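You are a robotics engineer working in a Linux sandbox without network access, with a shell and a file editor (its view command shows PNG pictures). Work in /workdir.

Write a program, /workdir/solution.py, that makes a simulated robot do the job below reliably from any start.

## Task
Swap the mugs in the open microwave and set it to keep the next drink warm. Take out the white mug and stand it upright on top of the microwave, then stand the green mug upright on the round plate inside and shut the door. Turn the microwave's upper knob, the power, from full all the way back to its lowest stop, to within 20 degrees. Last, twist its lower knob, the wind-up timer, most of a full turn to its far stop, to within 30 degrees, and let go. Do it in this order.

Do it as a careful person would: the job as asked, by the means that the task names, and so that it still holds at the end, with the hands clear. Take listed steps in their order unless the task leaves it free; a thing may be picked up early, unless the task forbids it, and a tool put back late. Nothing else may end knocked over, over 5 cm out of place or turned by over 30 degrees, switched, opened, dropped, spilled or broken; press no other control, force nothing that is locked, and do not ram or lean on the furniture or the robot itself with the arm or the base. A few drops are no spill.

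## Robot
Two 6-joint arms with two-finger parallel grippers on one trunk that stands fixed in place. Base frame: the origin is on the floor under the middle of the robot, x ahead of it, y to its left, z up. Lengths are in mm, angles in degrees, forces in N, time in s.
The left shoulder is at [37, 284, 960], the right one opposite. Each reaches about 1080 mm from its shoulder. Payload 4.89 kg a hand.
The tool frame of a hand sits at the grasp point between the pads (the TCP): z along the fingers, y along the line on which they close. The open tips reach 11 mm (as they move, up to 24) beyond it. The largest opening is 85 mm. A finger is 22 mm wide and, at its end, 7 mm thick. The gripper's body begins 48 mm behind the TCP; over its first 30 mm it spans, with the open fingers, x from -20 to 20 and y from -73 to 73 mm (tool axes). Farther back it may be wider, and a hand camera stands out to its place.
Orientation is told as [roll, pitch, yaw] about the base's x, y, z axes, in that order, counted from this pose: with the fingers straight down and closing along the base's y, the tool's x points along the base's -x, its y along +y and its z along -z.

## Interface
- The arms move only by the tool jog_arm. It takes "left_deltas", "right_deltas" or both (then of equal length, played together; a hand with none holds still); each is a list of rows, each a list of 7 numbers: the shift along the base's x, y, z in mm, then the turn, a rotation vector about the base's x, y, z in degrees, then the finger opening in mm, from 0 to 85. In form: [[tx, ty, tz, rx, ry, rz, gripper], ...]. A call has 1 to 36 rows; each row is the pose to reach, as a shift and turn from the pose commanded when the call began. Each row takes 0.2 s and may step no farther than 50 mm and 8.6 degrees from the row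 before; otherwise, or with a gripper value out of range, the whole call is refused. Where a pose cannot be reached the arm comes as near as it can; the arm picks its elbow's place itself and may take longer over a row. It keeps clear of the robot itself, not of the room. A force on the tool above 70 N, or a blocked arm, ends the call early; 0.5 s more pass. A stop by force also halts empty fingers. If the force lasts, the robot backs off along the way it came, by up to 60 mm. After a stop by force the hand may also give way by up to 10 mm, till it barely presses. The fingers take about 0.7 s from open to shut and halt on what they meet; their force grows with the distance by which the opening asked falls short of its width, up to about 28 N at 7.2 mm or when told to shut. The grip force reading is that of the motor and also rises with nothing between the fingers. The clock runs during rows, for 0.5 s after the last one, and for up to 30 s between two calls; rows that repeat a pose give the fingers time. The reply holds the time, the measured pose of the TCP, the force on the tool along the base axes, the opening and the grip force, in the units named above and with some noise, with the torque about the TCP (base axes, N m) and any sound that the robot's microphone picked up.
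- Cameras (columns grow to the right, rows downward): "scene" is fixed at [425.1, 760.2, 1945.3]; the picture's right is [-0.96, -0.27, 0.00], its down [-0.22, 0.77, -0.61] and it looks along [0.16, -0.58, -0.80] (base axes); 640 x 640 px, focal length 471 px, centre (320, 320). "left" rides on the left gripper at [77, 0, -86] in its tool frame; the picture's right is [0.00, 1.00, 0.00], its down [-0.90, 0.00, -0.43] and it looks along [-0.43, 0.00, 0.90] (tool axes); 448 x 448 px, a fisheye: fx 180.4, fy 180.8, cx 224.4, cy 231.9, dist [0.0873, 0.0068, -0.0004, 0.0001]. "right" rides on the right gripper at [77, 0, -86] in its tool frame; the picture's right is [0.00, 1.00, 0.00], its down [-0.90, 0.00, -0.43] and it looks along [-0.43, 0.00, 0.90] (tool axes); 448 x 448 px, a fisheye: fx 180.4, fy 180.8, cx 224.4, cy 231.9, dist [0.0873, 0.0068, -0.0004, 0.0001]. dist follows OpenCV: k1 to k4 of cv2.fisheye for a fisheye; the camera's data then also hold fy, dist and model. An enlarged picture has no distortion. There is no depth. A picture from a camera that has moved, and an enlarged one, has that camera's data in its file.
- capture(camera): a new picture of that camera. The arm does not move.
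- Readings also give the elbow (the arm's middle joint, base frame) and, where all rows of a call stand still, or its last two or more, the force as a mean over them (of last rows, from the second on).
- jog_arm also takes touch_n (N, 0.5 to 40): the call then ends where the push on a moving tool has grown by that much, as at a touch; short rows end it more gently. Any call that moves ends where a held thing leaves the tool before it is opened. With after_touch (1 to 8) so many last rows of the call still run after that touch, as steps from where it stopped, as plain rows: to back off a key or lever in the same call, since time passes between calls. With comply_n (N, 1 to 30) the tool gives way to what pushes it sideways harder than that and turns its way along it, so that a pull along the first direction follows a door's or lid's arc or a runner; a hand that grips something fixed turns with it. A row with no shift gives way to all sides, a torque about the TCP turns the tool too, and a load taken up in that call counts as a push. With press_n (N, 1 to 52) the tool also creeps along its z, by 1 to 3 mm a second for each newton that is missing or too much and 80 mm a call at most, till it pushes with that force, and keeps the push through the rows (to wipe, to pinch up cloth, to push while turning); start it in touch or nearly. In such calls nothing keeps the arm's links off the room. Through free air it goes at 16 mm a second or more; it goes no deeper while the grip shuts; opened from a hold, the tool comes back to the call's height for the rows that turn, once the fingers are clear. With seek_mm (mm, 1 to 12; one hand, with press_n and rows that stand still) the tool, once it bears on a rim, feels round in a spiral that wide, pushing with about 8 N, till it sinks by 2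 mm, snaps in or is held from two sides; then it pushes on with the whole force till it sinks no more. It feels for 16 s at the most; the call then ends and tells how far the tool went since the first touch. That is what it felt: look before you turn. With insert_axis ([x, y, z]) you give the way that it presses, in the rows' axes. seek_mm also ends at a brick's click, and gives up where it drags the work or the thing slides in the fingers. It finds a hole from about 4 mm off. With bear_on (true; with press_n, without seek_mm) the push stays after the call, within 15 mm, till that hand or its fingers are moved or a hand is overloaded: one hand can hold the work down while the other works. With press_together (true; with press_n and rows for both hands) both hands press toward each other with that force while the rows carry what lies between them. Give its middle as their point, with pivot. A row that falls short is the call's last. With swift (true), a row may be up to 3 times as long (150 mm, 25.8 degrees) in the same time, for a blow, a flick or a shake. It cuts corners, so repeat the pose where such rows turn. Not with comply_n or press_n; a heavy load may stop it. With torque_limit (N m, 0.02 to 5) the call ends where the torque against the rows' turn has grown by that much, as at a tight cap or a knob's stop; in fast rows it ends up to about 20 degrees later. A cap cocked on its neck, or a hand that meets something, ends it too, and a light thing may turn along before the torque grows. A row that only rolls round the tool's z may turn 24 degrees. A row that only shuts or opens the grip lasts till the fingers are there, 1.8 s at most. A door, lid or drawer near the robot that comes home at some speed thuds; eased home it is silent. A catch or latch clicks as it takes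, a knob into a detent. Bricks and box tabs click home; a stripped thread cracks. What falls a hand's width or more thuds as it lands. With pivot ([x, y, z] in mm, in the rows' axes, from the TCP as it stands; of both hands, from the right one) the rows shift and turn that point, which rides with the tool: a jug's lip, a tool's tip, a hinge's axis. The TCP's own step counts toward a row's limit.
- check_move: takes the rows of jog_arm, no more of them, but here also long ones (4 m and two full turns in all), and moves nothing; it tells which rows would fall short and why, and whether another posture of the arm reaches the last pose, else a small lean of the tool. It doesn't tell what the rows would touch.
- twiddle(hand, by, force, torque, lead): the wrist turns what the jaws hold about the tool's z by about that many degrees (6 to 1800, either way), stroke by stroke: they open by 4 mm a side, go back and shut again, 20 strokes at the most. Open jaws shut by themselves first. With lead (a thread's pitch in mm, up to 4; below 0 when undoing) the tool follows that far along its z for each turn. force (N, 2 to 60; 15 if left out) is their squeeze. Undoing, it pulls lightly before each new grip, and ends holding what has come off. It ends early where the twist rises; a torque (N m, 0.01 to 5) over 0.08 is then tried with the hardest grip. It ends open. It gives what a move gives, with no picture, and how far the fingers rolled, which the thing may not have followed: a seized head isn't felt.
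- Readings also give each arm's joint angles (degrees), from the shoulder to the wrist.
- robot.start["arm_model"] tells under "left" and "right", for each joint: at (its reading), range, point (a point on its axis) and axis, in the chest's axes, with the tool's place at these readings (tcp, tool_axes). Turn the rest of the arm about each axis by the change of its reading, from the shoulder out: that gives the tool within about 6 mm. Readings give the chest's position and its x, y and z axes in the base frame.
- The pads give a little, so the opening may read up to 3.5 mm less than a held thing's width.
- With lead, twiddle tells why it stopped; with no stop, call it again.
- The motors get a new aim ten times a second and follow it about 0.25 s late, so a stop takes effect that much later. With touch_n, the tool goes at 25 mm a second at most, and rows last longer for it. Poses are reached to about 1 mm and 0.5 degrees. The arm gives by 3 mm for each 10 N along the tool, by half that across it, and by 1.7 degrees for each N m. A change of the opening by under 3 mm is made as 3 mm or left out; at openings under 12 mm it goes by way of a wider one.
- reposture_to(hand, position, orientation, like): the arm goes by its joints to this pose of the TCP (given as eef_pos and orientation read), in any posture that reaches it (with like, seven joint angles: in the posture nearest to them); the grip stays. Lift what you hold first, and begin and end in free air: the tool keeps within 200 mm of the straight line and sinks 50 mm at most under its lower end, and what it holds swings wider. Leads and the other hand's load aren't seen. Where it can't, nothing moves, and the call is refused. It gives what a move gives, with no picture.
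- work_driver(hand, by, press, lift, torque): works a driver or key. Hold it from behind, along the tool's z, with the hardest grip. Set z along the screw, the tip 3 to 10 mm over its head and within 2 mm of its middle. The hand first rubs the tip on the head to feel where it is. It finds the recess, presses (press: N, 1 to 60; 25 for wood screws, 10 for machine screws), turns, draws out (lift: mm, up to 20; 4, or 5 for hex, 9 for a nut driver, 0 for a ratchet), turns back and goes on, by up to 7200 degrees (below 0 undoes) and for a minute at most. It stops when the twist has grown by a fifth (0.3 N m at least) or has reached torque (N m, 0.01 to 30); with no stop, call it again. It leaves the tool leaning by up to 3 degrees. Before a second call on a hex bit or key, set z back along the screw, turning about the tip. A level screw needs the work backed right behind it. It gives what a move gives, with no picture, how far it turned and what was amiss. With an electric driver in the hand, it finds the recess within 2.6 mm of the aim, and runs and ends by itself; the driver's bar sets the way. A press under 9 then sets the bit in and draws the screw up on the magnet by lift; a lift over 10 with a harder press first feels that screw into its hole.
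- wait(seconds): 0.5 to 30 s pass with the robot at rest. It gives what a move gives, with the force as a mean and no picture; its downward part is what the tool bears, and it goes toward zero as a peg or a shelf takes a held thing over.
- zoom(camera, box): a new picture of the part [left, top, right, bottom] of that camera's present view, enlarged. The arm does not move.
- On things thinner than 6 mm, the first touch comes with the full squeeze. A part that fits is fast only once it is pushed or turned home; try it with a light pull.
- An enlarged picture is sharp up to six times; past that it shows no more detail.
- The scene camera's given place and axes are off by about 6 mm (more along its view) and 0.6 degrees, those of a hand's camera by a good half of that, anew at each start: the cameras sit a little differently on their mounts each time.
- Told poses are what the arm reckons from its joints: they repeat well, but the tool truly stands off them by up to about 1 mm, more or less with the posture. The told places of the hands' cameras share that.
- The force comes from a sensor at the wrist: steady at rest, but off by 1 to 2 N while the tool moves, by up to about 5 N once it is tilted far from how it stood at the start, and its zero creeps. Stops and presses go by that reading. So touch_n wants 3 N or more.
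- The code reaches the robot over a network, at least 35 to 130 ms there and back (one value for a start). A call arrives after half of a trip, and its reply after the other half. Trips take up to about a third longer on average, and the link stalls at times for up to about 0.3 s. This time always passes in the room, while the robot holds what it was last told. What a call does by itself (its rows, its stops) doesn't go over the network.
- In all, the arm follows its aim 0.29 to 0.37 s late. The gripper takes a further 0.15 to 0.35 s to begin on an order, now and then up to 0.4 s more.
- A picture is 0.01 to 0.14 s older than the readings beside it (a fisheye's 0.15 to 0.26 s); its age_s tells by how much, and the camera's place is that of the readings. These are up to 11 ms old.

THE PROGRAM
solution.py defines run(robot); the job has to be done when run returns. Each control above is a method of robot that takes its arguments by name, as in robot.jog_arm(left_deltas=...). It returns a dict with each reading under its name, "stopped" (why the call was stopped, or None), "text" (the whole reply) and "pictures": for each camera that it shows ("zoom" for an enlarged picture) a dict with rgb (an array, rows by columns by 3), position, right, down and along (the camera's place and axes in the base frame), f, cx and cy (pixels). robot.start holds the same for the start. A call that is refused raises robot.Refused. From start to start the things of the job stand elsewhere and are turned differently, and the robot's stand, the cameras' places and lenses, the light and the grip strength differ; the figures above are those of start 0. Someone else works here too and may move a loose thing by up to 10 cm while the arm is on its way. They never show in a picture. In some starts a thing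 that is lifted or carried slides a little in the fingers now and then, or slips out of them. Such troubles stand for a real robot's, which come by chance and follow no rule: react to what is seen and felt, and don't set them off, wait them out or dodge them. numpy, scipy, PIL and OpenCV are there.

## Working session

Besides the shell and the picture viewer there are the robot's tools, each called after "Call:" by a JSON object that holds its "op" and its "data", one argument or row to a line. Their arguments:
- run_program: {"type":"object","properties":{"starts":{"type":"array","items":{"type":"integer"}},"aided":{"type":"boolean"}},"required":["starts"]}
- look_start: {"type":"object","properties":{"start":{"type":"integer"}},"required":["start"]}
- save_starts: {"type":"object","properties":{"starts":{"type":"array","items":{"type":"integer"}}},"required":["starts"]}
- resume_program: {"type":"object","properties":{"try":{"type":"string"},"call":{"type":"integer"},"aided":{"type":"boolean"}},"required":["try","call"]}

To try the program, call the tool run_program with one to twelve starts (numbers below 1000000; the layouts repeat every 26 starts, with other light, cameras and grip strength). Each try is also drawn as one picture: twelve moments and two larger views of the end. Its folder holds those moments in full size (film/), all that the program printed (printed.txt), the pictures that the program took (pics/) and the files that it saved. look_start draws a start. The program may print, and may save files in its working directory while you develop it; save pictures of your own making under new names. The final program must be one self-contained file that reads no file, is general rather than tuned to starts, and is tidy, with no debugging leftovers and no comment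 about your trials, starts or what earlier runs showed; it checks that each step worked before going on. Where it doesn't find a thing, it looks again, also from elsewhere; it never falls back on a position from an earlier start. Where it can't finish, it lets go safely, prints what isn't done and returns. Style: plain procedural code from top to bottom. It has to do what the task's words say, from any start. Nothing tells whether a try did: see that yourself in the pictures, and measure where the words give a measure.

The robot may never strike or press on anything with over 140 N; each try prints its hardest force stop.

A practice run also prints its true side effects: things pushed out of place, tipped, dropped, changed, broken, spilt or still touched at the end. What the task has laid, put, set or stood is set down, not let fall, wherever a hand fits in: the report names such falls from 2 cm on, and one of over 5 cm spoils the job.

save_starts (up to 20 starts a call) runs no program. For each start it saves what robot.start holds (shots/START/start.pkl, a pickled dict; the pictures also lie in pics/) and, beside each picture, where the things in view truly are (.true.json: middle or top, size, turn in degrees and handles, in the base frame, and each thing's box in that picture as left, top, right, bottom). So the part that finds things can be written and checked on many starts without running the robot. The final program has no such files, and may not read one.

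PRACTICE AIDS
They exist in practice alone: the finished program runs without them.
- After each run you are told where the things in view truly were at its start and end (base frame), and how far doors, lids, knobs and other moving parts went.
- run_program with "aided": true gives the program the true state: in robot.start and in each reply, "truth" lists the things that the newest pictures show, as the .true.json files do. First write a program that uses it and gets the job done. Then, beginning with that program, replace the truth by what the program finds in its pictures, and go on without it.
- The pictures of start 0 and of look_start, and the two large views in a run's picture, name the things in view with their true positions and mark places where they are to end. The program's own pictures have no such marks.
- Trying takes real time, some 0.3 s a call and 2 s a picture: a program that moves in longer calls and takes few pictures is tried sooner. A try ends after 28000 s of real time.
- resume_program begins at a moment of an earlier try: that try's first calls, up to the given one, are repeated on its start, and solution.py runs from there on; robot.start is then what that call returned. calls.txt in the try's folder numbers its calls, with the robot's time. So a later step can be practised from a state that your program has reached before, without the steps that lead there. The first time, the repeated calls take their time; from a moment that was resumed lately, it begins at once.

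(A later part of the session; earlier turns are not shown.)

```bash
cd /workdir && cat src/50_job.py; cat dev/log.py dev/mc.py dev/build.py dev/sub.py
```

```text
# ---------------------------------------------------------------- finding things

def find_oven(robot, job):
    """Find the lit opening from above, then measure it from close by with the hand that will reach in."""
    for outward in (-10, 15, -30):
        for hand, side in SIDE.items():
            glide(robot, job, hand, np.r_[job["base"][hand] + [310, -90 * side, 500], outward * side, 55, 0])
        job["oven"] = rough_oven(job, [look(robot, job, hand) for hand in SIDE])
        if job["oven"] is not None:
            job["hand"] = "left" if job["oven"][1] > 50 else "right"
            calibrate(robot, job, job["hand"])
            return
    raise Trouble("no open microwave is seen")


def calibrate(robot, job, hand):
    """Fit the oven's place and the mount of this hand's camera to views from several sides."""
    take_turn(robot, job, hand)
    opening = from_oven(job, OPENING.mean(0))
    for distance, turn in ((300, 0), (360, 10), (330, -10)):
        views = job["oven views"] + [
            enlarge(robot, job, look_from(robot, job, hand, opening, distance, yaw + turn, pitch, roll), opening, 230)
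            for yaw, pitch, roll in ((20, 35, 55), (-10, 35, -55), (5, 25, 0))]
        fitted = {**job, "oven views": views, "mounts": {**job["mounts"], hand: np.zeros(6)}}
        if fit_oven(fitted, views) > 0.65:
            job.update({key: fitted[key] for key in ("oven", "oven views", "mounts")})
            return
    raise Trouble("the microwave's opening cannot be measured")


def search(robot, job, hand, middle, span, yaws, pitch):
    """Look from two sides for a mug within span mm of a point on a surface."""
    take_turn(robot, job, hand)
    target = middle + MUG_HEIGHT / 2 * UP
    views = [enlarge(robot, job, look_from(robot, job, hand, target, 370, yaw, pitch), target, span + 70)
             for yaw in yaws]
    return find_mug(job, views, middle, span)


def search_plate(robot, job, turn):
    return search(robot, job, job["hand"], from_oven(job, PLATE), 105, (turn - 10, turn + 20), 28)


def search_top(robot, job, turn):
    return search(robot, job, job["hand"], from_oven(job, [130, -47, TOP]), 150, (turn - 10, turn + 20), 40)


def search_counter(robot, job, turn):
    """Look over the counter beside the oven, note what lies about there, and find the green mug."""
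    take_turn(robot, job, "right")
    middle = from_oven(job, [170, -520, 0])
    views = [look_from(robot, job, "right", middle, 480, turn + yaw, 55) for yaw in (35, -5)]
    spot = spot_green(job, views)
    mug = None if spot is None else search(robot, job, "right", spot, 45, (turn - 5, turn + 35), 58)
    if mug is not None:
        job["clutter"] = find_clutter(job, views)
    return mug


def locate(robot, job, name, searches):
    """Search the surfaces in turn, again from other sides if need be, and note where the mug stands."""
    for turn, search_surface in itertools.product((0, 15, -15), searches):
        mug = search_surface(robot, job, turn)
        if mug is not None:
            job["mugs"][name] = mug
            return
    raise Trouble(f"the {name} mug is nowhere seen standing upright")


def still_there(robot, job, hand, name):
    """Whether the mug, seen from here, still stands where it was found."""
    known = job["mugs"][name][:3]
    view = enlarge(robot, job, look(robot, job, hand), known + MUG_HEIGHT / 2 * UP, 100)
    foot, match = fit_body(job, [view], known, 75)
    return match > 0.7 * CLEAR_MATCH and np.linalg.norm(foot - known) < 12


# ---------------------------------------------------------------- the mugs

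def holding(job, hand):
    return 72 < job["reading"][hand + "_gripper_width"] < 82


def take_hold(robot, job, name, plan):
    """Reach for the mug, watching that it is still there, and grip it. Returns whether it is held."""
    hand = plan["hand"]
    take_turn(robot, job, hand)
    travel(robot, job, hand, plan["reach"][0])
    for stretch in np.split(plan["reach"], [-9] if len(plan["reach"]) > 13 else []):
        if not (still_there(robot, job, hand, name) and jog(robot, job, hand, stretch, touch_n=6)):
            return False
    set_fingers(robot, job, hand, 0)
    return holding(job, hand)


def release(robot, job, hand, level):
    """Open the hand and sink it to the level, so that a mug that has slid down does not stay hanging on a finger."""
    set_fingers(robot, job, hand, OPEN)
    pose = job["pose"][hand]
    jog(robot, job, hand, densify(np.array([pose, pose + (level - pose[2]) * RAISE]), 2), touch_n=6)


def move_mug(robot, job, name, plan):
    """Carry out a plan; where the way is barred, put the mug back. The hand ends open."""
    hand = plan["hand"]
    lift = densify(np.vstack([plan["reach"][-1], plan["lift"]]), 6)
    if not take_hold(robot, job, name, plan):
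        set_fingers(robot, job, hand, OPEN)
    elif (jog(robot, job, hand, lift[1:]) and holding(job, hand) and glide(robot, job, hand, plan["carry"], 24)
          and holding(job, hand) and set_down(robot, job, hand, plan["lower"])):
        release(robot, job, hand, plan["last"][2])
        job["mugs"][name] = plan["placed"] + np.r_[(job["pose"][hand] - plan["last"])[:2], 0, 0]
    elif not holding(job, hand):
        set_fingers(robot, job, hand, OPEN)
    elif set_down(robot, job, hand, densify(np.vstack([lift, plan["carry"], plan["lower"]]), 8)[::-1]):
        release(robot, job, hand, lift[0, 2])
    else:
        raise Trouble(f"the {name} mug finds no footing and stays in the hand")


def bring(robot, job, name, make_plan, searches, goal):
    """Move a mug, in as many steps as it takes, until it is seen standing with its foot in the goal's box."""
    def at_goal():
        return name in job["mugs"] and box_gap(to_oven(job, job["mugs"][name][None, :3]), goal)[0] < 0

    for attempt in range(12):
        locate(robot, job, name, searches[::-1] if at_goal() else searches)
        if at_goal():
            return
        plan = make_plan(job, job["hand"], attempt < 6)
        if plan is not None:
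            move_mug(robot, job, name, plan)
    raise Trouble(f"the {name} mug cannot be brought to its place")


def take_out_white(robot, job):
    bring(robot, job, "white", plan_white, (search_plate, search_top), ON_TOP)


def put_in_green(robot, job):
    if "right" not in job["mounts"]:
        calibrate(robot, job, "right")
    bring(robot, job, "green", plan_green, (search_counter, search_plate), ON_PLATE)


# ---------------------------------------------------------------- the door and the knobs

def swing_door(robot, job):
    """Push the door until it is ajar. Where the left shoulder is in its way, that arm tucks back for the right."""
    for hand in (job["hand"], OTHER[job["hand"]]):
        arc, angle = plan_swing(job, hand)
        if arc is not None:
            take_turn(robot, job, hand, 0)
            travel(robot, job, hand, arc[0])
            if not jog(robot, job, hand, densify(arc, 12)[1:], touch_n=15):
                raise Trouble("something stops the door")
            job["door"] = angle
            leave(robot, job, hand)
        if job["door"] <= AJAR:
            return
        job["parking"]["left"] = np.r_[job["base"]["left"] + [-130, -150, 500], -90, 90, 0]
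    raise Trouble("neither arm can swing the door")


def shut_door(robot, job):
    """Press the door home slowly, a little deeper each time, and feel with a light touch whether it stays there."""
    swing_door(robot, job)
    hand, (before, near, shut) = plan_latch(job)
    take_turn(robot, job, hand, 0)
    travel(robot, job, hand, before)
    glide(robot, job, hand, near, 6, touch_n=15)
    inward = np.r_[heading(job["oven"][3]), 0, 0, 0]
    for depth in (3, 6, 9):
        for force in (40, 4):
            jog(robot, job, hand, densify(np.array([near, shut + depth * inward]), 1.2), touch_n=force)
            gap = (shut - job["pose"][hand]) @ inward
            glide(robot, job, hand, near, 12)
        if gap < 5:
            job["door"] = 0.0
            return
    raise Trouble("the door does not latch")


def read_knob(robot, job, hand, knob):
    """The angle of a knob's pointer, clockwise from straight up."""
    target = from_oven(job, knob)
    for yaw, pitch in ((0, 14), (20, 30), (-20, 30), (0, 0), (0, 40)):
        view = enlarge(robot, job, look_from(robot, job, hand, target, 200, yaw, pitch), target, 50)
        angle = pointer_angle(job, view, knob)
        if angle is not None:
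            return angle
    raise Trouble("a knob's pointer cannot be seen")


def work_knob(robot, job, hand, knob, angle, stop):
    """Feel for the knob's face, then grip its blade and turn it, stroke by stroke, until it meets the stop."""
    def grip_roll():
        return way * ((way * angle + 150) % 180 - 150)

    way = np.sign(stop - angle)
    travel(robot, job, hand, knob_poses(job, knob, -5, 0.0))
    glide(robot, job, hand, knob_poses(job, knob, -5, grip_roll()))
    set_fingers(robot, job, hand, 26)
    glide(robot, job, hand, knob_poses(job, knob, 15, grip_roll()), 5, touch_n=4)
    seat = job["pose"][hand][:5] - np.r_[2 * heading(job["oven"][3]), 0, 0]
    for _ in range(3):
        roll, rest = grip_roll(), abs(stop - angle)
        turns = np.r_[np.arange(7, rest - 25, 7), np.arange(max(rest - 25, 2), rest + 12, 2.5)]
        stroke = [np.r_[seat, roll + way * turn] for turn in turns[turns <= 150 - way * roll]]
        glide(robot, job, hand, np.r_[seat, roll])
        free = 5 < set_fingers(robot, job, hand, 0) < 13 and jog(robot, job, hand, stroke, torque_limit=0.25)
        angle += job["pose"][hand][5] - roll
        set_fingers(robot, job, hand, OPEN)
        if not free or way * (angle - stop) > 0:
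            break
    glide(robot, job, hand, knob_poses(job, knob, -5, [job["pose"][hand][5], 0.0]))


def turn_knob(robot, job, knob, stop):
    """Turn a knob until it is seen to point at its stop."""
    hand = knob_hand(job, knob)
    take_turn(robot, job, hand)
    for _ in range(5):
        angle = read_knob(robot, job, hand, knob)
        if abs(angle - stop) < 10:
            return
        work_knob(robot, job, hand, knob, angle, stop)
    raise Trouble("the knob does not reach its stop")


def turn_power_down(robot, job):
    turn_knob(robot, job, POWER_KNOB, LOWEST_POWER)


def wind_timer(robot, job):
    turn_knob(robot, job, TIMER_KNOB, FULL_TIME)


# ---------------------------------------------------------------- the job

def stand_clear(robot, job):
    """Open the hands and take them out of the way. A mug with nothing under it is not let go."""
    for hand in SIDE:
        if job["oven"] is not None and not holding(job, hand):
            try:
                if 5 < job["reading"][hand + "_gripper_width"] < 72:
                    set_fingers(robot, job, hand, OPEN)
                park(robot, job, hand)
            except (Trouble, robot.Refused) as trouble:
                print(f"The {hand} hand stays where it is: {trouble}.")


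def run(robot):
    start = robot.start
    base = {hand: np.add(start["chest position"], start["arm_model"][hand]["point"][0]) for hand in SIDE}
    job = {"reading": start, "base": base, "opening": dict.fromkeys(SIDE, OPEN),
           "pose": {hand: np.r_[start[hand + "_eef_pos"], start[hand + "_orientation"][2], 90, 0] for hand in SIDE},
           "parking": {hand: np.r_[base[hand] + [290, 130 * side, 490], 25 * side, 70, 0] for hand, side in SIDE.items()},
           "oven": None, "oven views": [], "mounts": {}, "door": DOOR_OPEN, "mugs": {}, "clutter": UNSEEN_COUNTER}
    steps = {"find the microwave": find_oven, "stand the white mug on top": take_out_white,
             "stand the green mug on the plate": put_in_green, "shut the door": shut_door,
             "turn the power down": turn_power_down, "wind up the timer": wind_timer}
    for number, step in enumerate(steps.values()):
        try:
            step(robot, job)
        except (Trouble, robot.Refused) as trouble:
            print(f"Stopped: {trouble}. Not done: {', '.join(list(steps)[number:])}.")
            break
    stand_clear(robot, job)
import pickle, traceback, time as _time
LOG=open('log.txt','w'); _print=print
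def print(*a): _print(*a,file=LOG,flush=True)
DEV={'n':0,'truth':None,'kept':[],'job':None}
np.set_printoptions(precision=1,suppress=True,linewidth=200)
def _say(job,hand,tag):
    r=job['reading']
    extra=[l[:60] for l in r['text'].split('\n') if not l.startswith(('time','left_','right_','chest','head','left joints','right joints','stopped'))]
    print(f"{r['time']:.0f}s",hand,tag,np.round(to_oven(job,np.array(r[hand+'_eef_pos'])),1),'F',r[hand+'_contact_force'],'w',r[hand+'_gripper_width'],(r['stopped'] or '')[:50],extra or '')
def _true_mug(p):
    ms=[]
    for t in DEV['truth'] or []:
        if t['name']=='mug':
            a=np.radians(t['yaw']); ms.append(np.r_[np.array(t['centre'])-[19.5*np.cos(a),19.5*np.sin(a),45],t['yaw'],t['tilt']])
    return min(ms,key=lambda m:np.linalg.norm(m[:3]-p[:3])) if ms else None
def _err(m,yaw=0.):
    t=_true_mug(m)
    return '' if t is None else f"err {(m[:3]-t[:3])@spin(yaw)} {wrap(m[3]-t[3]) if len(m)>3 else 0:.0f} tilt {t[4]}"
def _after(name,f):
    g=globals()[name]
    def h(*a,**k):
        t=_time.process_time(); r=g(*a,**k); DEV['dt']=_time.process_time()-t; f(r,*a,**k); return r
    h.__name__=name; globals()[name]=h
def _oven_err(o):
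    if 'O' not in DEV or o is None: return ''
    return f"err {o-DEV['O']}"
_after('rough_oven',lambda r,job,v: print('rough',r,_oven_err(r)))
_after('fit_oven',lambda r,job,v: print(f'fit {r:.2f}',job['oven'],_oven_err(job['oven']),job['mounts']))
_after('fit_body',lambda r,job,v,m,s: DEV.update(fit=r))
_after('find_mug',lambda r,job,v,m,s: print(f"{job['reading']['time']:.0f}s find {DEV['fit'][1]:.2f}",to_oven(job,DEV['fit'][0]),None if r is None else f"{r[3]:.0f} "+_err(r)))
_after('still_there',lambda r,robot,job,hand,name: print(f"  look {DEV['fit'][1]:.2f}",(DEV['fit'][0]-job['mugs'][name][:3])@spin(job['pose'][hand][3]),'' if r else 'GONE',_err(DEV['fit'][0],job['pose'][hand][3])))
_after('find_clutter',lambda r,job,v: print('  clutter',r[:,:,:2].reshape(-1,4).astype(int).tolist()))
_after('pointer_angle',lambda r,job,v,k: print('pointer',r,[t['now'] for t in DEV['truth'] or [] if 'knob' in t['name'] and 'now' in t]))
for _n in ('plan_white','plan_green'):
    _after(_n,lambda r,job,h,p: print('plan',None if r is None else (r['hand'],r['hold'].round().tolist(),to_oven(job,r['placed'][:3]).round().tolist(),round(r['placed'][3]),len(r['reach'])),f"{DEV['dt']:.0f}s"))
def _held(tag,robot,job,hand):
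    _say(job,hand,tag)
    if DEV['truth'] is not None:
        robot.capture(camera=hand); pos=measured(job,hand)[0]; t=_true_mug(pos-60*UP); y=job['pose'][hand][3]
        if t is not None: print('     mug rel',(t[:3]-pos)@spin(y),'handle',round(wrap(t[3]-y)),'tilt',t[4])
_after('take_hold',lambda r,robot,job,n,p: _held(f'hold {r}',robot,job,p['hand']))
_after('set_down',lambda r,robot,job,h,p: _held(f'down {r}',robot,job,h))
_after('plan_swing',lambda r,job,h: print('swing',h,r[1]))
_jog=jog
def jog(robot,job,hand,poses,**lim):
    r=_jog(robot,job,hand,poses,**lim)
    if not r or job['reading']['stopped'] or 'heard' in job['reading']['text']:
        st=[f.name for f in traceback.extract_stack() if f.name not in ('h','glide')][-2]
        if job['oven'] is None: print('!! jog',job['reading']['stopped'])
        else: _say(job,hand,('' if lim and st!='take_hold' else '!! ')+f"{st} {list(lim.values())} roll {job['pose'][hand][5]:.0f}")
    return r
_find_oven=find_oven
def find_oven(robot,job):
    DEV['job']=job
    if 'truth' in robot.start:
        top=[t for t in robot.start['truth'] if t['name']=='microwave top']
        if top: DEV['O']=np.r_[np.array(top[0]['top'])+[-162,47,-270],0.]
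    for nm in ('capture','zoom'):
        def wrapit(f):
            def g(**kw):
                r=f(**kw); DEV['truth']=r.get('truth')
                for k,p in r['pictures'].items():
                    p['tag']=[fr.name for fr in traceback.extract_stack()[4:-1] if fr.name!='h']; p['truth']=r.get('truth'); p['hand']=kw['camera']; p['n']=DEV['n']; p['pose']=job['pose'].get(kw['camera']); p['tool']=measured(job,kw['camera'])[1]; p['oven']=job.get('oven'); p['mugs']=dict(job['mugs']); p['door']=job['door']; p['mounts']=dict(job['mounts']); DEV['n']+=1
                    DEV['kept'].append(p)
                return r
            return g
        setattr(robot,nm,wrapit(getattr(robot,nm)))
    jog_arm=robot.jog_arm
    def j(**kw):
        r=jog_arm(**kw)
        bad=[l[:120] for l in r['text'].split('\n') if 'leant' in l or 'thud' in l or 'short' in l]
        if bad: print('!!',r['time'],bad)
        return r
    robot.jog_arm=j
    _find_oven(robot,job)
_run=run
def run(robot):
    try: _run(robot)
    except Exception as e:
        print('EXC',repr(e),[(f.name,f.lineno) for f in traceback.extract_tb(e.__traceback__) if f.name!='h'][1:])
    finally: pickle.dump(DEV['kept'],open('views.pkl','wb')); LOG.close(); _print('\n'.join(l[:150] for l in open('log.txt').read().split('\n') if l.startswith(('EXC','Stopped','The ')) or '!!' in l)[-700:])
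import sys,time,glob; sys.path.insert(0,'/workdir/dev')
from truth import truth
for f in sorted(glob.glob('/workdir/src/*.py')): exec(open(f).read())
CL=np.array([[(26,-936,0),(174,-804,100)],[(94,-720,0),(202,-622,100)],[(174,-980,0),(418,-724,100)]],np.float32)
def mkjob(i):
    T=truth(i); O=T['O']; hand='left' if O[1]>50 else 'right'
    return T,{'hand':hand,'mounts':{hand:0,'right':0},'parking':{h:np.r_[350,550*SIDE[h],1450,25*SIDE[h],70,0] for h in SIDE},'oven':np.r_[O,0.],'door':100.,'base':{'left':np.array([60,420,960.]),'right':np.array([60,-420,960.])},'clutter':CL,'mugs':{}}
def sim(job,name,rng):
    out=[]; goal=ON_TOP if name=='white' else ON_PLATE
    for k in range(11):
        plan=(plan_white if name=='white' else plan_green)(job,job['hand'],k<6)
        if plan is None:
            out.append('NONE')
            if k>6: break
            job['mugs'][name]=job['mugs'][name]+rng.normal(size=4)*[.7,.7,0,1]
            continue
        hk=abs(abs(wrap(job['mugs'][name][3]-plan['hold'][0]))-94)<14 and plan['hold'][2]<=48
        out.append(('hook' if hk else 'shift' if len(plan['lift'])==1 else 'pinch')+f"{plan['hand'][0]}{clearance(job,plan['hand'],plan['reach']).min():.0f}")
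        job['mugs'][name]=plan['placed']+rng.normal(size=4)*[1.5,1.5,0,1.5]
        if box_gap(to_oven(job,job['mugs'][name][None,:3]),goal)[0]<0: return True,out
    return False,out
if __name__=='__main__':
  for seed in range(int(sys.argv[2]),int(sys.argv[3])):
    rng=np.random.default_rng(seed); i=seed%26; T,job=mkjob(i); name=sys.argv[1]; t=time.time()
    if name=='green': job['mugs']['white']=np.r_[from_oven(job,[70,-47,270]),100]
    else: job['clutter']=UNSEEN_COUNTER
    while True:
        m=T[name].copy(); m[:3]=to_oven(job,m[:3]); m[2]=52 if name=='white' else 0
        if seed>=26: m[:3]+=heading(rng.uniform(0,360))*rng.uniform(30,100); m[3]+=rng.uniform(-40,40)
        else: break
        P=mug_spheres(m)[0]
        if name=='white' and (np.hypot(m[0]-148,m[1])>85 or box_gap(P,ROOM).min()<6): continue
        if name=='green' and (m[0]<-10 or m[0]>380 or box_gap(P[P[:,2]>10],np.r_[ROOM,CL]).min()<4): continue
        break
    job['mugs'][name]=np.r_[from_oven(job,m[:3]),m[3]]
    ok,out=sim(job,name,rng)
    print(seed,i,name,job['oven'][:2].round(),m[[0,1,3]].round(),'OK' if ok else 'FAIL',' '.join(out),f'{time.time()-t:.0f}s',flush=True)
import sys,glob
parts=[open(f).read().strip('\n') for f in sorted(glob.glob('/workdir/src/*.py'))+sys.argv[1:]]
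open('/workdir/solution.py','w').write('\n\n\n'.join(parts)+'\n')
def sub(f,*pairs):
    f='/workdir/'+f; s=open(f).read()
    for a,b in pairs:
        assert s.count(a)==1,(f,a,s.count(a))
        s=s.replace(a,b)
    open(f,'w').write(s)
def func(f,name,new):
    f='/workdir/'+f; s=open(f).read(); a=s.index(f'def {name}('); b=s.find('\n\n\n',a); b=len(s.rstrip('\n')) if b<0 else b
    open(f,'w').write(s[:a]+new.strip('\n')+s[b:])
```

```bash
cd /workdir && cat src/40_see.py src/42_oven.py src/44_mug.py src/46_rest.py; ls runs | tail -30; nproc
```

```text
# ---------------------------------------------------------------- cameras

def camera_of(job, view):
    """The place and the axes of a view's camera, with the correction found for its mount."""
    mount = job["mounts"].get(view["hand"], np.zeros(6))
    turn = Rotation.from_rotvec(view["tool"] @ mount[3:], degrees=True).as_matrix()
    return view["position"] + view["tool"] @ mount[:3], turn @ np.c_[view["right"], view["down"], view["along"]]


def project(job, view, points):
    eye, axes = camera_of(job, view)
    x, y, z = np.moveaxis(np.float32(points - eye) @ np.float32(axes), -1, 0)
    if view.get("model") == "fisheye":
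        radius = np.hypot(x, y) + 1e-6
        angle = np.minimum(np.arctan2(radius, z), 1.6)
        scale = angle * np.polyval(np.float32([*view["dist"][::-1], 1]), angle**2) / radius
    else:
        scale = 1 / np.maximum(z, 1.0)
    return np.stack([view["cx"] + view["f"] * x * scale, view["cy"] + view.get("fy", view["f"]) * y * scale], -1)


def sample(image, pixels):
    """The image's values at the pixels; zero outside it."""
    maps = np.resize(np.float32(pixels), (pixels.size // 512 + 1, 256, 2))
    values = cv2.remap(image, maps, None, cv2.INTER_LINEAR)
    return values.reshape(-1, *image.shape[2:])[:pixels.size // 2].reshape(pixels.shape[:-1] + image.shape[2:])


def look(robot, job, hand):
    job["reading"] = robot.wait(seconds=0.5)
    return {**robot.capture(camera=hand)["pictures"][hand], "hand": hand, "tool": measured(job, hand)[1]}


def enlarge(robot, job, view, target, span):
    """A closer picture of what lies within span mm around the target, from where the view was taken."""
    half = np.clip(view["f"] * np.arctan2(span, np.linalg.norm(target - view["position"])), 38, 130)
    middle = np.clip(project(job, view, target), half + 1, len(view["rgb"]) - half - 1)
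    box = [int(value) for value in np.r_[middle - half, middle + half]]
    return {**robot.zoom(camera=view["hand"], box=box)["pictures"]["zoom"], "hand": view["hand"], "tool": view["tool"]}


def look_from(robot, job, hand, target, *wish):
    poses = vantages(job, hand, target, *wish)
    if not len(poses):
        raise Trouble(f"the {hand} arm has no room to take a look")
    travel(robot, job, hand, poses)
    return look(robot, job, hand)


def edge_map(view, target, blur):
    """The sharp edges around a target, thinned and then blurred by so many mm, each as a vector at twice its angle."""
    size = int(len(view["rgb"]) * PIXELS_PER_MM * np.linalg.norm(view["position"] - target) / view["f"])
    image = cv2.resize(np.float32(view["rgb"]), (size, size), interpolation=cv2.INTER_AREA)
    image = cv2.GaussianBlur(np.log(image + 30), (0, 0), 0.75)
    dx, dy = (cv2.Sobel(image, -1, i, 1 - i) / 8 for i in (1, 0))
    power = (dx**2 + dy**2).mean(2) + 1e-9
    crest = (power / cv2.dilate(power, np.ones((3, 3)))) ** 2
    sharp = np.clip(2 - 2.4 * cv2.GaussianBlur(power, (0, 0), 3.5) / power, 0, 1)
    edges = np.dstack([(dx**2 - dy**2).mean(2), 2 * (dx * dy).mean(2)])
    edges *= (crest * sharp / (power + FAINT_EDGE**2))[..., None]
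    edges = cv2.GaussianBlur(edges, (0, 0), blur * PIXELS_PER_MM) * 3.7 * blur * PIXELS_PER_MM
    edges /= np.maximum(np.linalg.norm(edges, axis=2, keepdims=True), 1)
    return cv2.resize(edges, view["rgb"].shape[:2])


def edge_match(job, view, edges, points, tangents):
    """For each point of an outline, how well the picture shows an edge there that runs along the tangent."""
    pixels = project(job, view, points)
    dx, dy = np.moveaxis(project(job, view, points + tangents) - pixels, -1, 0)
    found = sample(edges, pixels)
    return (found[..., 0] * (dy**2 - dx**2) - found[..., 1] * 2 * dx * dy) / (dx**2 + dy**2 + 1e-6)
# ---------------------------------------------------------------- seeing the oven

def climb(score, best, steps, rounds):
    """The nearby maximum of a score, by ever finer steps."""
    for shrink in 0.7 ** np.arange(rounds):
        options = best + grid(*[(0, -shrink, shrink)] * len(best)) * steps
        best = options[score(options).argmax()]
    return best


def opening_points(count):
    """So many points along each side of the oven's opening, and the outward direction at each."""
    y, z = np.linspace(OPENING[0] + 28, OPENING[1] - 28, count).T[1:]
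    points = np.vstack([grid(OPENING[:1, 0], OPENING[:, 1], z), grid(OPENING[:1, 0], y, OPENING[:, 2])])
    return points, ((points == OPENING[1]) * 1.0 - (points == OPENING[0]))


def glow(job, view, ovens, margin):
    """For each guess at the oven's place, how much brighter the picture is just inside its opening than just outside."""
    rim, outward = opening_points(4)
    x, y, z = np.moveaxis([rim - margin * outward, rim + margin * outward], -1, 0)[:, :, None, :, None]
    points = ovens[:, None, :3] + x * heading(ovens[:, 3:]) + y * heading(ovens[:, 3:] + 90) + z * UP
    red = sample(cv2.GaussianBlur(view["rgb"], (0, 0), 1), project(job, view, points))[..., 0]
    inside, outside = ((red / view["rgb"].max()) ** 4).mean(2)
    return inside - outside


def follow_glow(job, view, oven):
    for margin in (24, 14, 8, 5):
        oven = climb(lambda ovens: glow(job, view, ovens, margin), oven, np.array([0.6, 0.6, 0.6, 0.06]) * margin, 7)
    return oven


def rough_oven(job, views):
    """The oven's place by its lit opening, to about two centimetres; None if no such light is seen."""
    ovens = grid(np.arange(350, 1000, 25), np.arange(-800, 801, 25), np.arange(780, 1150, 25), (-15, 0, 15))
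    scores = [sum(glow(job, view, part, 25) for view in views) for part in np.array_split(ovens, 20)]
    oven = ovens[np.concatenate(scores).argmax()]
    view = min(views, key=lambda view: abs(view["position"][1] - oven[1]))
    oven = follow_glow(job, view, oven)
    return oven if glow(job, view, oven[None], 12)[0] > 0.2 else None


def in_sight(job, view, points):
    """Whether points are in the picture, and hidden neither by the oven nor by the fingers."""
    rays = points - camera_of(job, view)[0]
    lengths = np.linalg.norm(rays, axis=1, keepdims=True)
    near_eye = CAMERA + (rays / lengths @ view["tool"])[:, None] * np.arange(40, 150, 5)[:, None]
    near_eye[..., 1] = np.abs(near_eye[..., 1])
    near_point = points[:, None] - rays[:, None] * np.geomspace(16 / lengths, 0.9, 50, axis=1)
    return ((box_gap(near_eye, hand_boxes(OPEN)).min(1) > 4)
            & (room_gap({**job, "clutter": []}, near_point, job["door"]).min(1) > 1)
            & (np.abs(project(job, view, points) / len(view["rgb"]) - 0.5).max(1) < 0.48))


def opening_edges(job, view, window):
    """Where the lit opening ends in the picture, within window mm of the model: points, pixels and their normals."""
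    points, outward = opening_points(12)
    across = outward[:, None, None] * np.linspace(-window, window, 41)[:, None, None]
    along = np.cross(outward, [1, 0, 0])[:, None, None] * np.arange(-6, 7, 2)[:, None]
    strips = project(job, view, from_oven(job, points[:, None, None] + across + along))
    profiles = sample(cv2.GaussianBlur(np.float32(view["rgb"]).mean(2), (0, 0), 0.8), strips).mean(2)
    drops = -np.gradient(profiles, axis=1)
    weights = np.maximum(drops - 0.6 * drops.max(1, keepdims=True), 0) + 1e-9
    pixels = (weights[..., None] * strips[:, :, 3]).sum(1) / weights.sum(1, keepdims=True)
    normals = (strips[:, 20, -1] - strips[:, 20, 0]) @ [[0, 1], [-1, 0]]
    good = in_sight(job, view, from_oven(job, points)) & (profiles[:, 0] > 1.3 * profiles.min(1) + 10)
    return points[good], pixels[good], normals[good] / np.linalg.norm(normals[good], axis=1, keepdims=True)


def fit_oven(job, views):
    """Fit the oven's place and the cameras' mounts to the opening's edges. Returns the share of them that agree."""
    def misses(values):
        job["oven"], job["mounts"] = values[:4], dict(zip(job["mounts"], values[4:].reshape(-1, 6) * MOUNT_SPREAD))
        return np.concatenate([((pixels - project(job, view, from_oven(job, points))) * normals).sum(1)
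                               for view, (points, pixels, normals) in zip(views, edges)])

    values = np.r_[job["oven"], np.ravel([mount / MOUNT_SPREAD for mount in job["mounts"].values()])]
    nudges, prior = np.eye(len(values)) / 10, np.eye(len(values))[4:]
    guesses = [{**job, "oven": follow_glow(job, view, job["oven"])} for view in views]
    for window in (10, 7, 5, 4):
        edges = [opening_edges(guess, view, window) for guess, view in zip(guesses, views)]
        guesses = [job] * len(views)
        for softness in (8, 4, 2, 1.5):
            off = misses(values)
            weights = 1 / np.hypot(1, off / softness)
            slopes = np.column_stack([10 * (misses(values + nudge) - off) for nudge in nudges])
            values = values - np.linalg.lstsq(np.vstack([slopes * weights[:, None], prior]),
                                              np.r_[off * weights, values[4:]], rcond=None)[0]
        off = misses(values)
    return (np.abs(off) < 1.5).sum() / (48 * len(views))
# ---------------------------------------------------------------- seeing the mugs

def body_match(job, view, edges, feet):
    """How well the picture shows both sides, the foot and the rim of a mug standing at each of these places."""
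    toward = camera_of(job, view)[0] - feet
    facing = np.degrees(np.arctan2(toward[:, 1:2], toward[:, :1]))
    graze = np.degrees(np.arccos(np.minimum(MUG_RADIUS / np.hypot(toward[:, :1], toward[:, 1:2]), 1)))
    heights = np.tile(np.linspace(6, 84, 14), 2)[:, None]
    sides = heading(facing + graze * np.repeat([-1, 1], 14)) * MUG_RADIUS + UP * heights
    arcs = np.repeat(MUG_ARCS if toward[0, 2] > MUG_HEIGHT + 15 else MUG_ARCS[:2], 6, axis=0)
    angles = facing + arcs[:, 2] + np.resize(np.linspace(-65, 65, 6), len(arcs))
    points = np.concatenate([sides, heading(angles) * arcs[:, :1] + UP * arcs[:, 1:2]], 1)
    tangents = np.concatenate([np.broadcast_to(UP, sides.shape), heading(angles + 90)], 1)
    match = edge_match(job, view, edges, feet[:, None] + points, tangents)
    parts = np.stack([part.mean(1) for part in np.split(match, (14, 28, 34), axis=1)])
    return np.maximum(parts + 0.06, 1e-3).prod(0) ** 0.25 - 0.06


def fit_body(job, views, middle, span):
    """The foot of the likeliest upright mug within span mm of a point on a surface, and how well it matches."""
    def match(feet):
        seen = [body_match(job, view, edges, feet) for view, edges in zip(views, maps)]
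        return np.mean(seen, axis=0) - 0.005 * (feet[:, 2] - middle[2]) ** 2

    maps = [edge_map(view, middle, 2.0) for view in views]
    feet = middle + grid(*[np.arange(-span, span + 1, 3.0)] * 2, [0])
    foot = feet[match(feet).argmax()]
    for blur in (1.2, 0.6):
        maps = [edge_map(view, middle, blur) for view in views]
        foot = climb(match, foot, np.array([1.5, 1.5, 1]) * blur, 8)
    return foot, match(foot[None])[0]


def handle_match(job, view, foot, bearings):
    """For each bearing, how much of a handle's outline the picture shows; what is hidden counts for nothing."""
    line = densify(HANDLE, 4)
    middle = foot + heading(bearings)[:, None] * line[:, :1] + UP * line[:, 1:]
    tangents = np.gradient(middle, axis=1)
    back = camera_of(job, view)[0] - middle
    back /= np.linalg.norm(back, axis=2, keepdims=True)
    across = np.cross(tangents, back)
    length = np.linalg.norm(across, axis=2)
    points = middle + np.multiply.outer([1 - TUBE, TUBE - 1], across / length[..., None])
    rays = points[..., None, :] + back[:, :, None] * np.arange(0, 120, 8)[:, None]
    shown = post_gap(rays, foot, MUG_RADIUS, MUG_HEIGHT).min(-1) > 1.5
    match = edge_match(job, view, edge_map(view, foot, 0.8), points, tangents / 4)
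    return (shown * length * ((match.min(0) + match) / 2 - 0.15)).sum((0, 2))


def find_mug(job, views, middle, span):
    """The mug that stands upright within span mm of a point on a surface, or None."""
    foot, match = fit_body(job, views, middle, span)
    if match < CLEAR_MATCH:
        return None
    bearings = np.arange(-180, 180, 1.5)
    shown = sum(handle_match(job, view, foot, bearings) for view in views)
    smoothed = sum(weight * np.roll(shown, step) for step, weight in zip(range(-2, 3), (1, 2, 3, 2, 1)))
    return np.r_[foot[:2], middle[2], bearings[smoothed.argmax()]]
# ---------------------------------------------------------------- seeing the counter and the knobs

def hues_from_above(job, view, height):
    """The picture laid onto a level plane over the counter: its colours without their brightness."""
    cells = from_oven(job, np.c_[COUNTER_CELLS.reshape(-1, 2), np.full(COUNTER_CELLS[..., 0].size, height)])
    colours = sample(view["rgb"], project(job, view, cells)).reshape(*COUNTER_CELLS.shape[:2], 3)
    colours = np.log(cv2.GaussianBlur(np.float32(colours), (0, 0), 1) + 8)
    return colours - colours.mean(2, keepdims=True)


def spot_green(job, views):
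    """The point on the counter over which all views show the most green, or None."""
    green = np.min([hues_from_above(job, view, MUG_HEIGHT / 2)[..., 1] for view in views], axis=0)
    green = cv2.GaussianBlur(green - np.median(green), (0, 0), 5)
    return from_oven(job, np.r_[COUNTER_CELLS.reshape(-1, 2)[green.argmax()], 0]) if green.max() > 0.05 else None


def find_clutter(job, views):
    """Boxes around whatever else than the green mug differs in colour from the counter."""
    hues = [hues_from_above(job, view, 10) for view in views]
    hues = [hue - np.median(hue[:60].reshape(-1, 3), axis=0) for hue in hues]
    odd = np.min([np.linalg.norm(hue, axis=2) * (hue[..., 1] < 0.6 * np.linalg.norm(hue, axis=2)) for hue in hues], axis=0)
    mask = cv2.morphologyEx(np.uint8(odd > 0.19), cv2.MORPH_OPEN, np.ones((7, 7)))
    boxes = [[(*COUNTER_CELLS[top, left] - 20, 0), (*COUNTER_CELLS[top + rows - 1, left + columns - 1] + 20, 100)]
             for left, top, columns, rows, _ in cv2.connectedComponentsWithStats(mask)[2][1:]]
    return np.reshape(np.float32(boxes), (-1, 2, 3))


def pointer_angle(job, view, knob):
    """The angle of the white mark on a knob's blade, clockwise from straight up; None if it does not stand out."""
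    def shade(radius, aside):
        points = hubs[:, None] + radius * along + aside * np.cross(along, [1, 0, 0])
        return sample(gray, project(job, view, from_oven(job, points)))

    angles = np.arange(-24, 336, 2.0)
    along = heading(angles)[:, ::-1] * [1, -1, 1]
    hubs = knob + grid([0], *[np.arange(-4, 4.1, 0.5)] * 2)
    gray = cv2.GaussianBlur(np.log(np.float32(view["rgb"]).mean(2) + 10), (0, 0), 1.0)
    mark = np.array([np.minimum(shade(radius, 0.5) - shade(radius, 1.8), shade(radius, -0.5) - shade(radius, -1.8))
                     for radius in np.linspace(8.5, 16.5, 7)])
    inner_end = shade(8.5, 0) - shade(5.5, 0)
    uneven = [np.abs(shade(radius, 0) - shade(radius, aside)) for radius, aside in grid((-14, -8, -2, 4), (-1.8, 1.8))]
    contrast = (np.minimum((mark.mean(0) + mark.min(0)) / 2, 2 * inner_end) - np.mean(uneven, axis=0)).max(0)
    return angles[contrast.argmax()] if contrast.max() > 0.06 else None
018_start1
018_start10
018_start11
018_start14
018_start2
018_start4
018_start5
018_start7
019_start0
019_start11
020_start0
021_start27
021_start31
021_start36
021_start37
022_start31
023_start26
023_start31
024_start28
024_start32
024_start33
024_start34
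024_start36
024_start38
024_start40
024_start41
024_start42
024_start44
024_start48
024_start50
2
```

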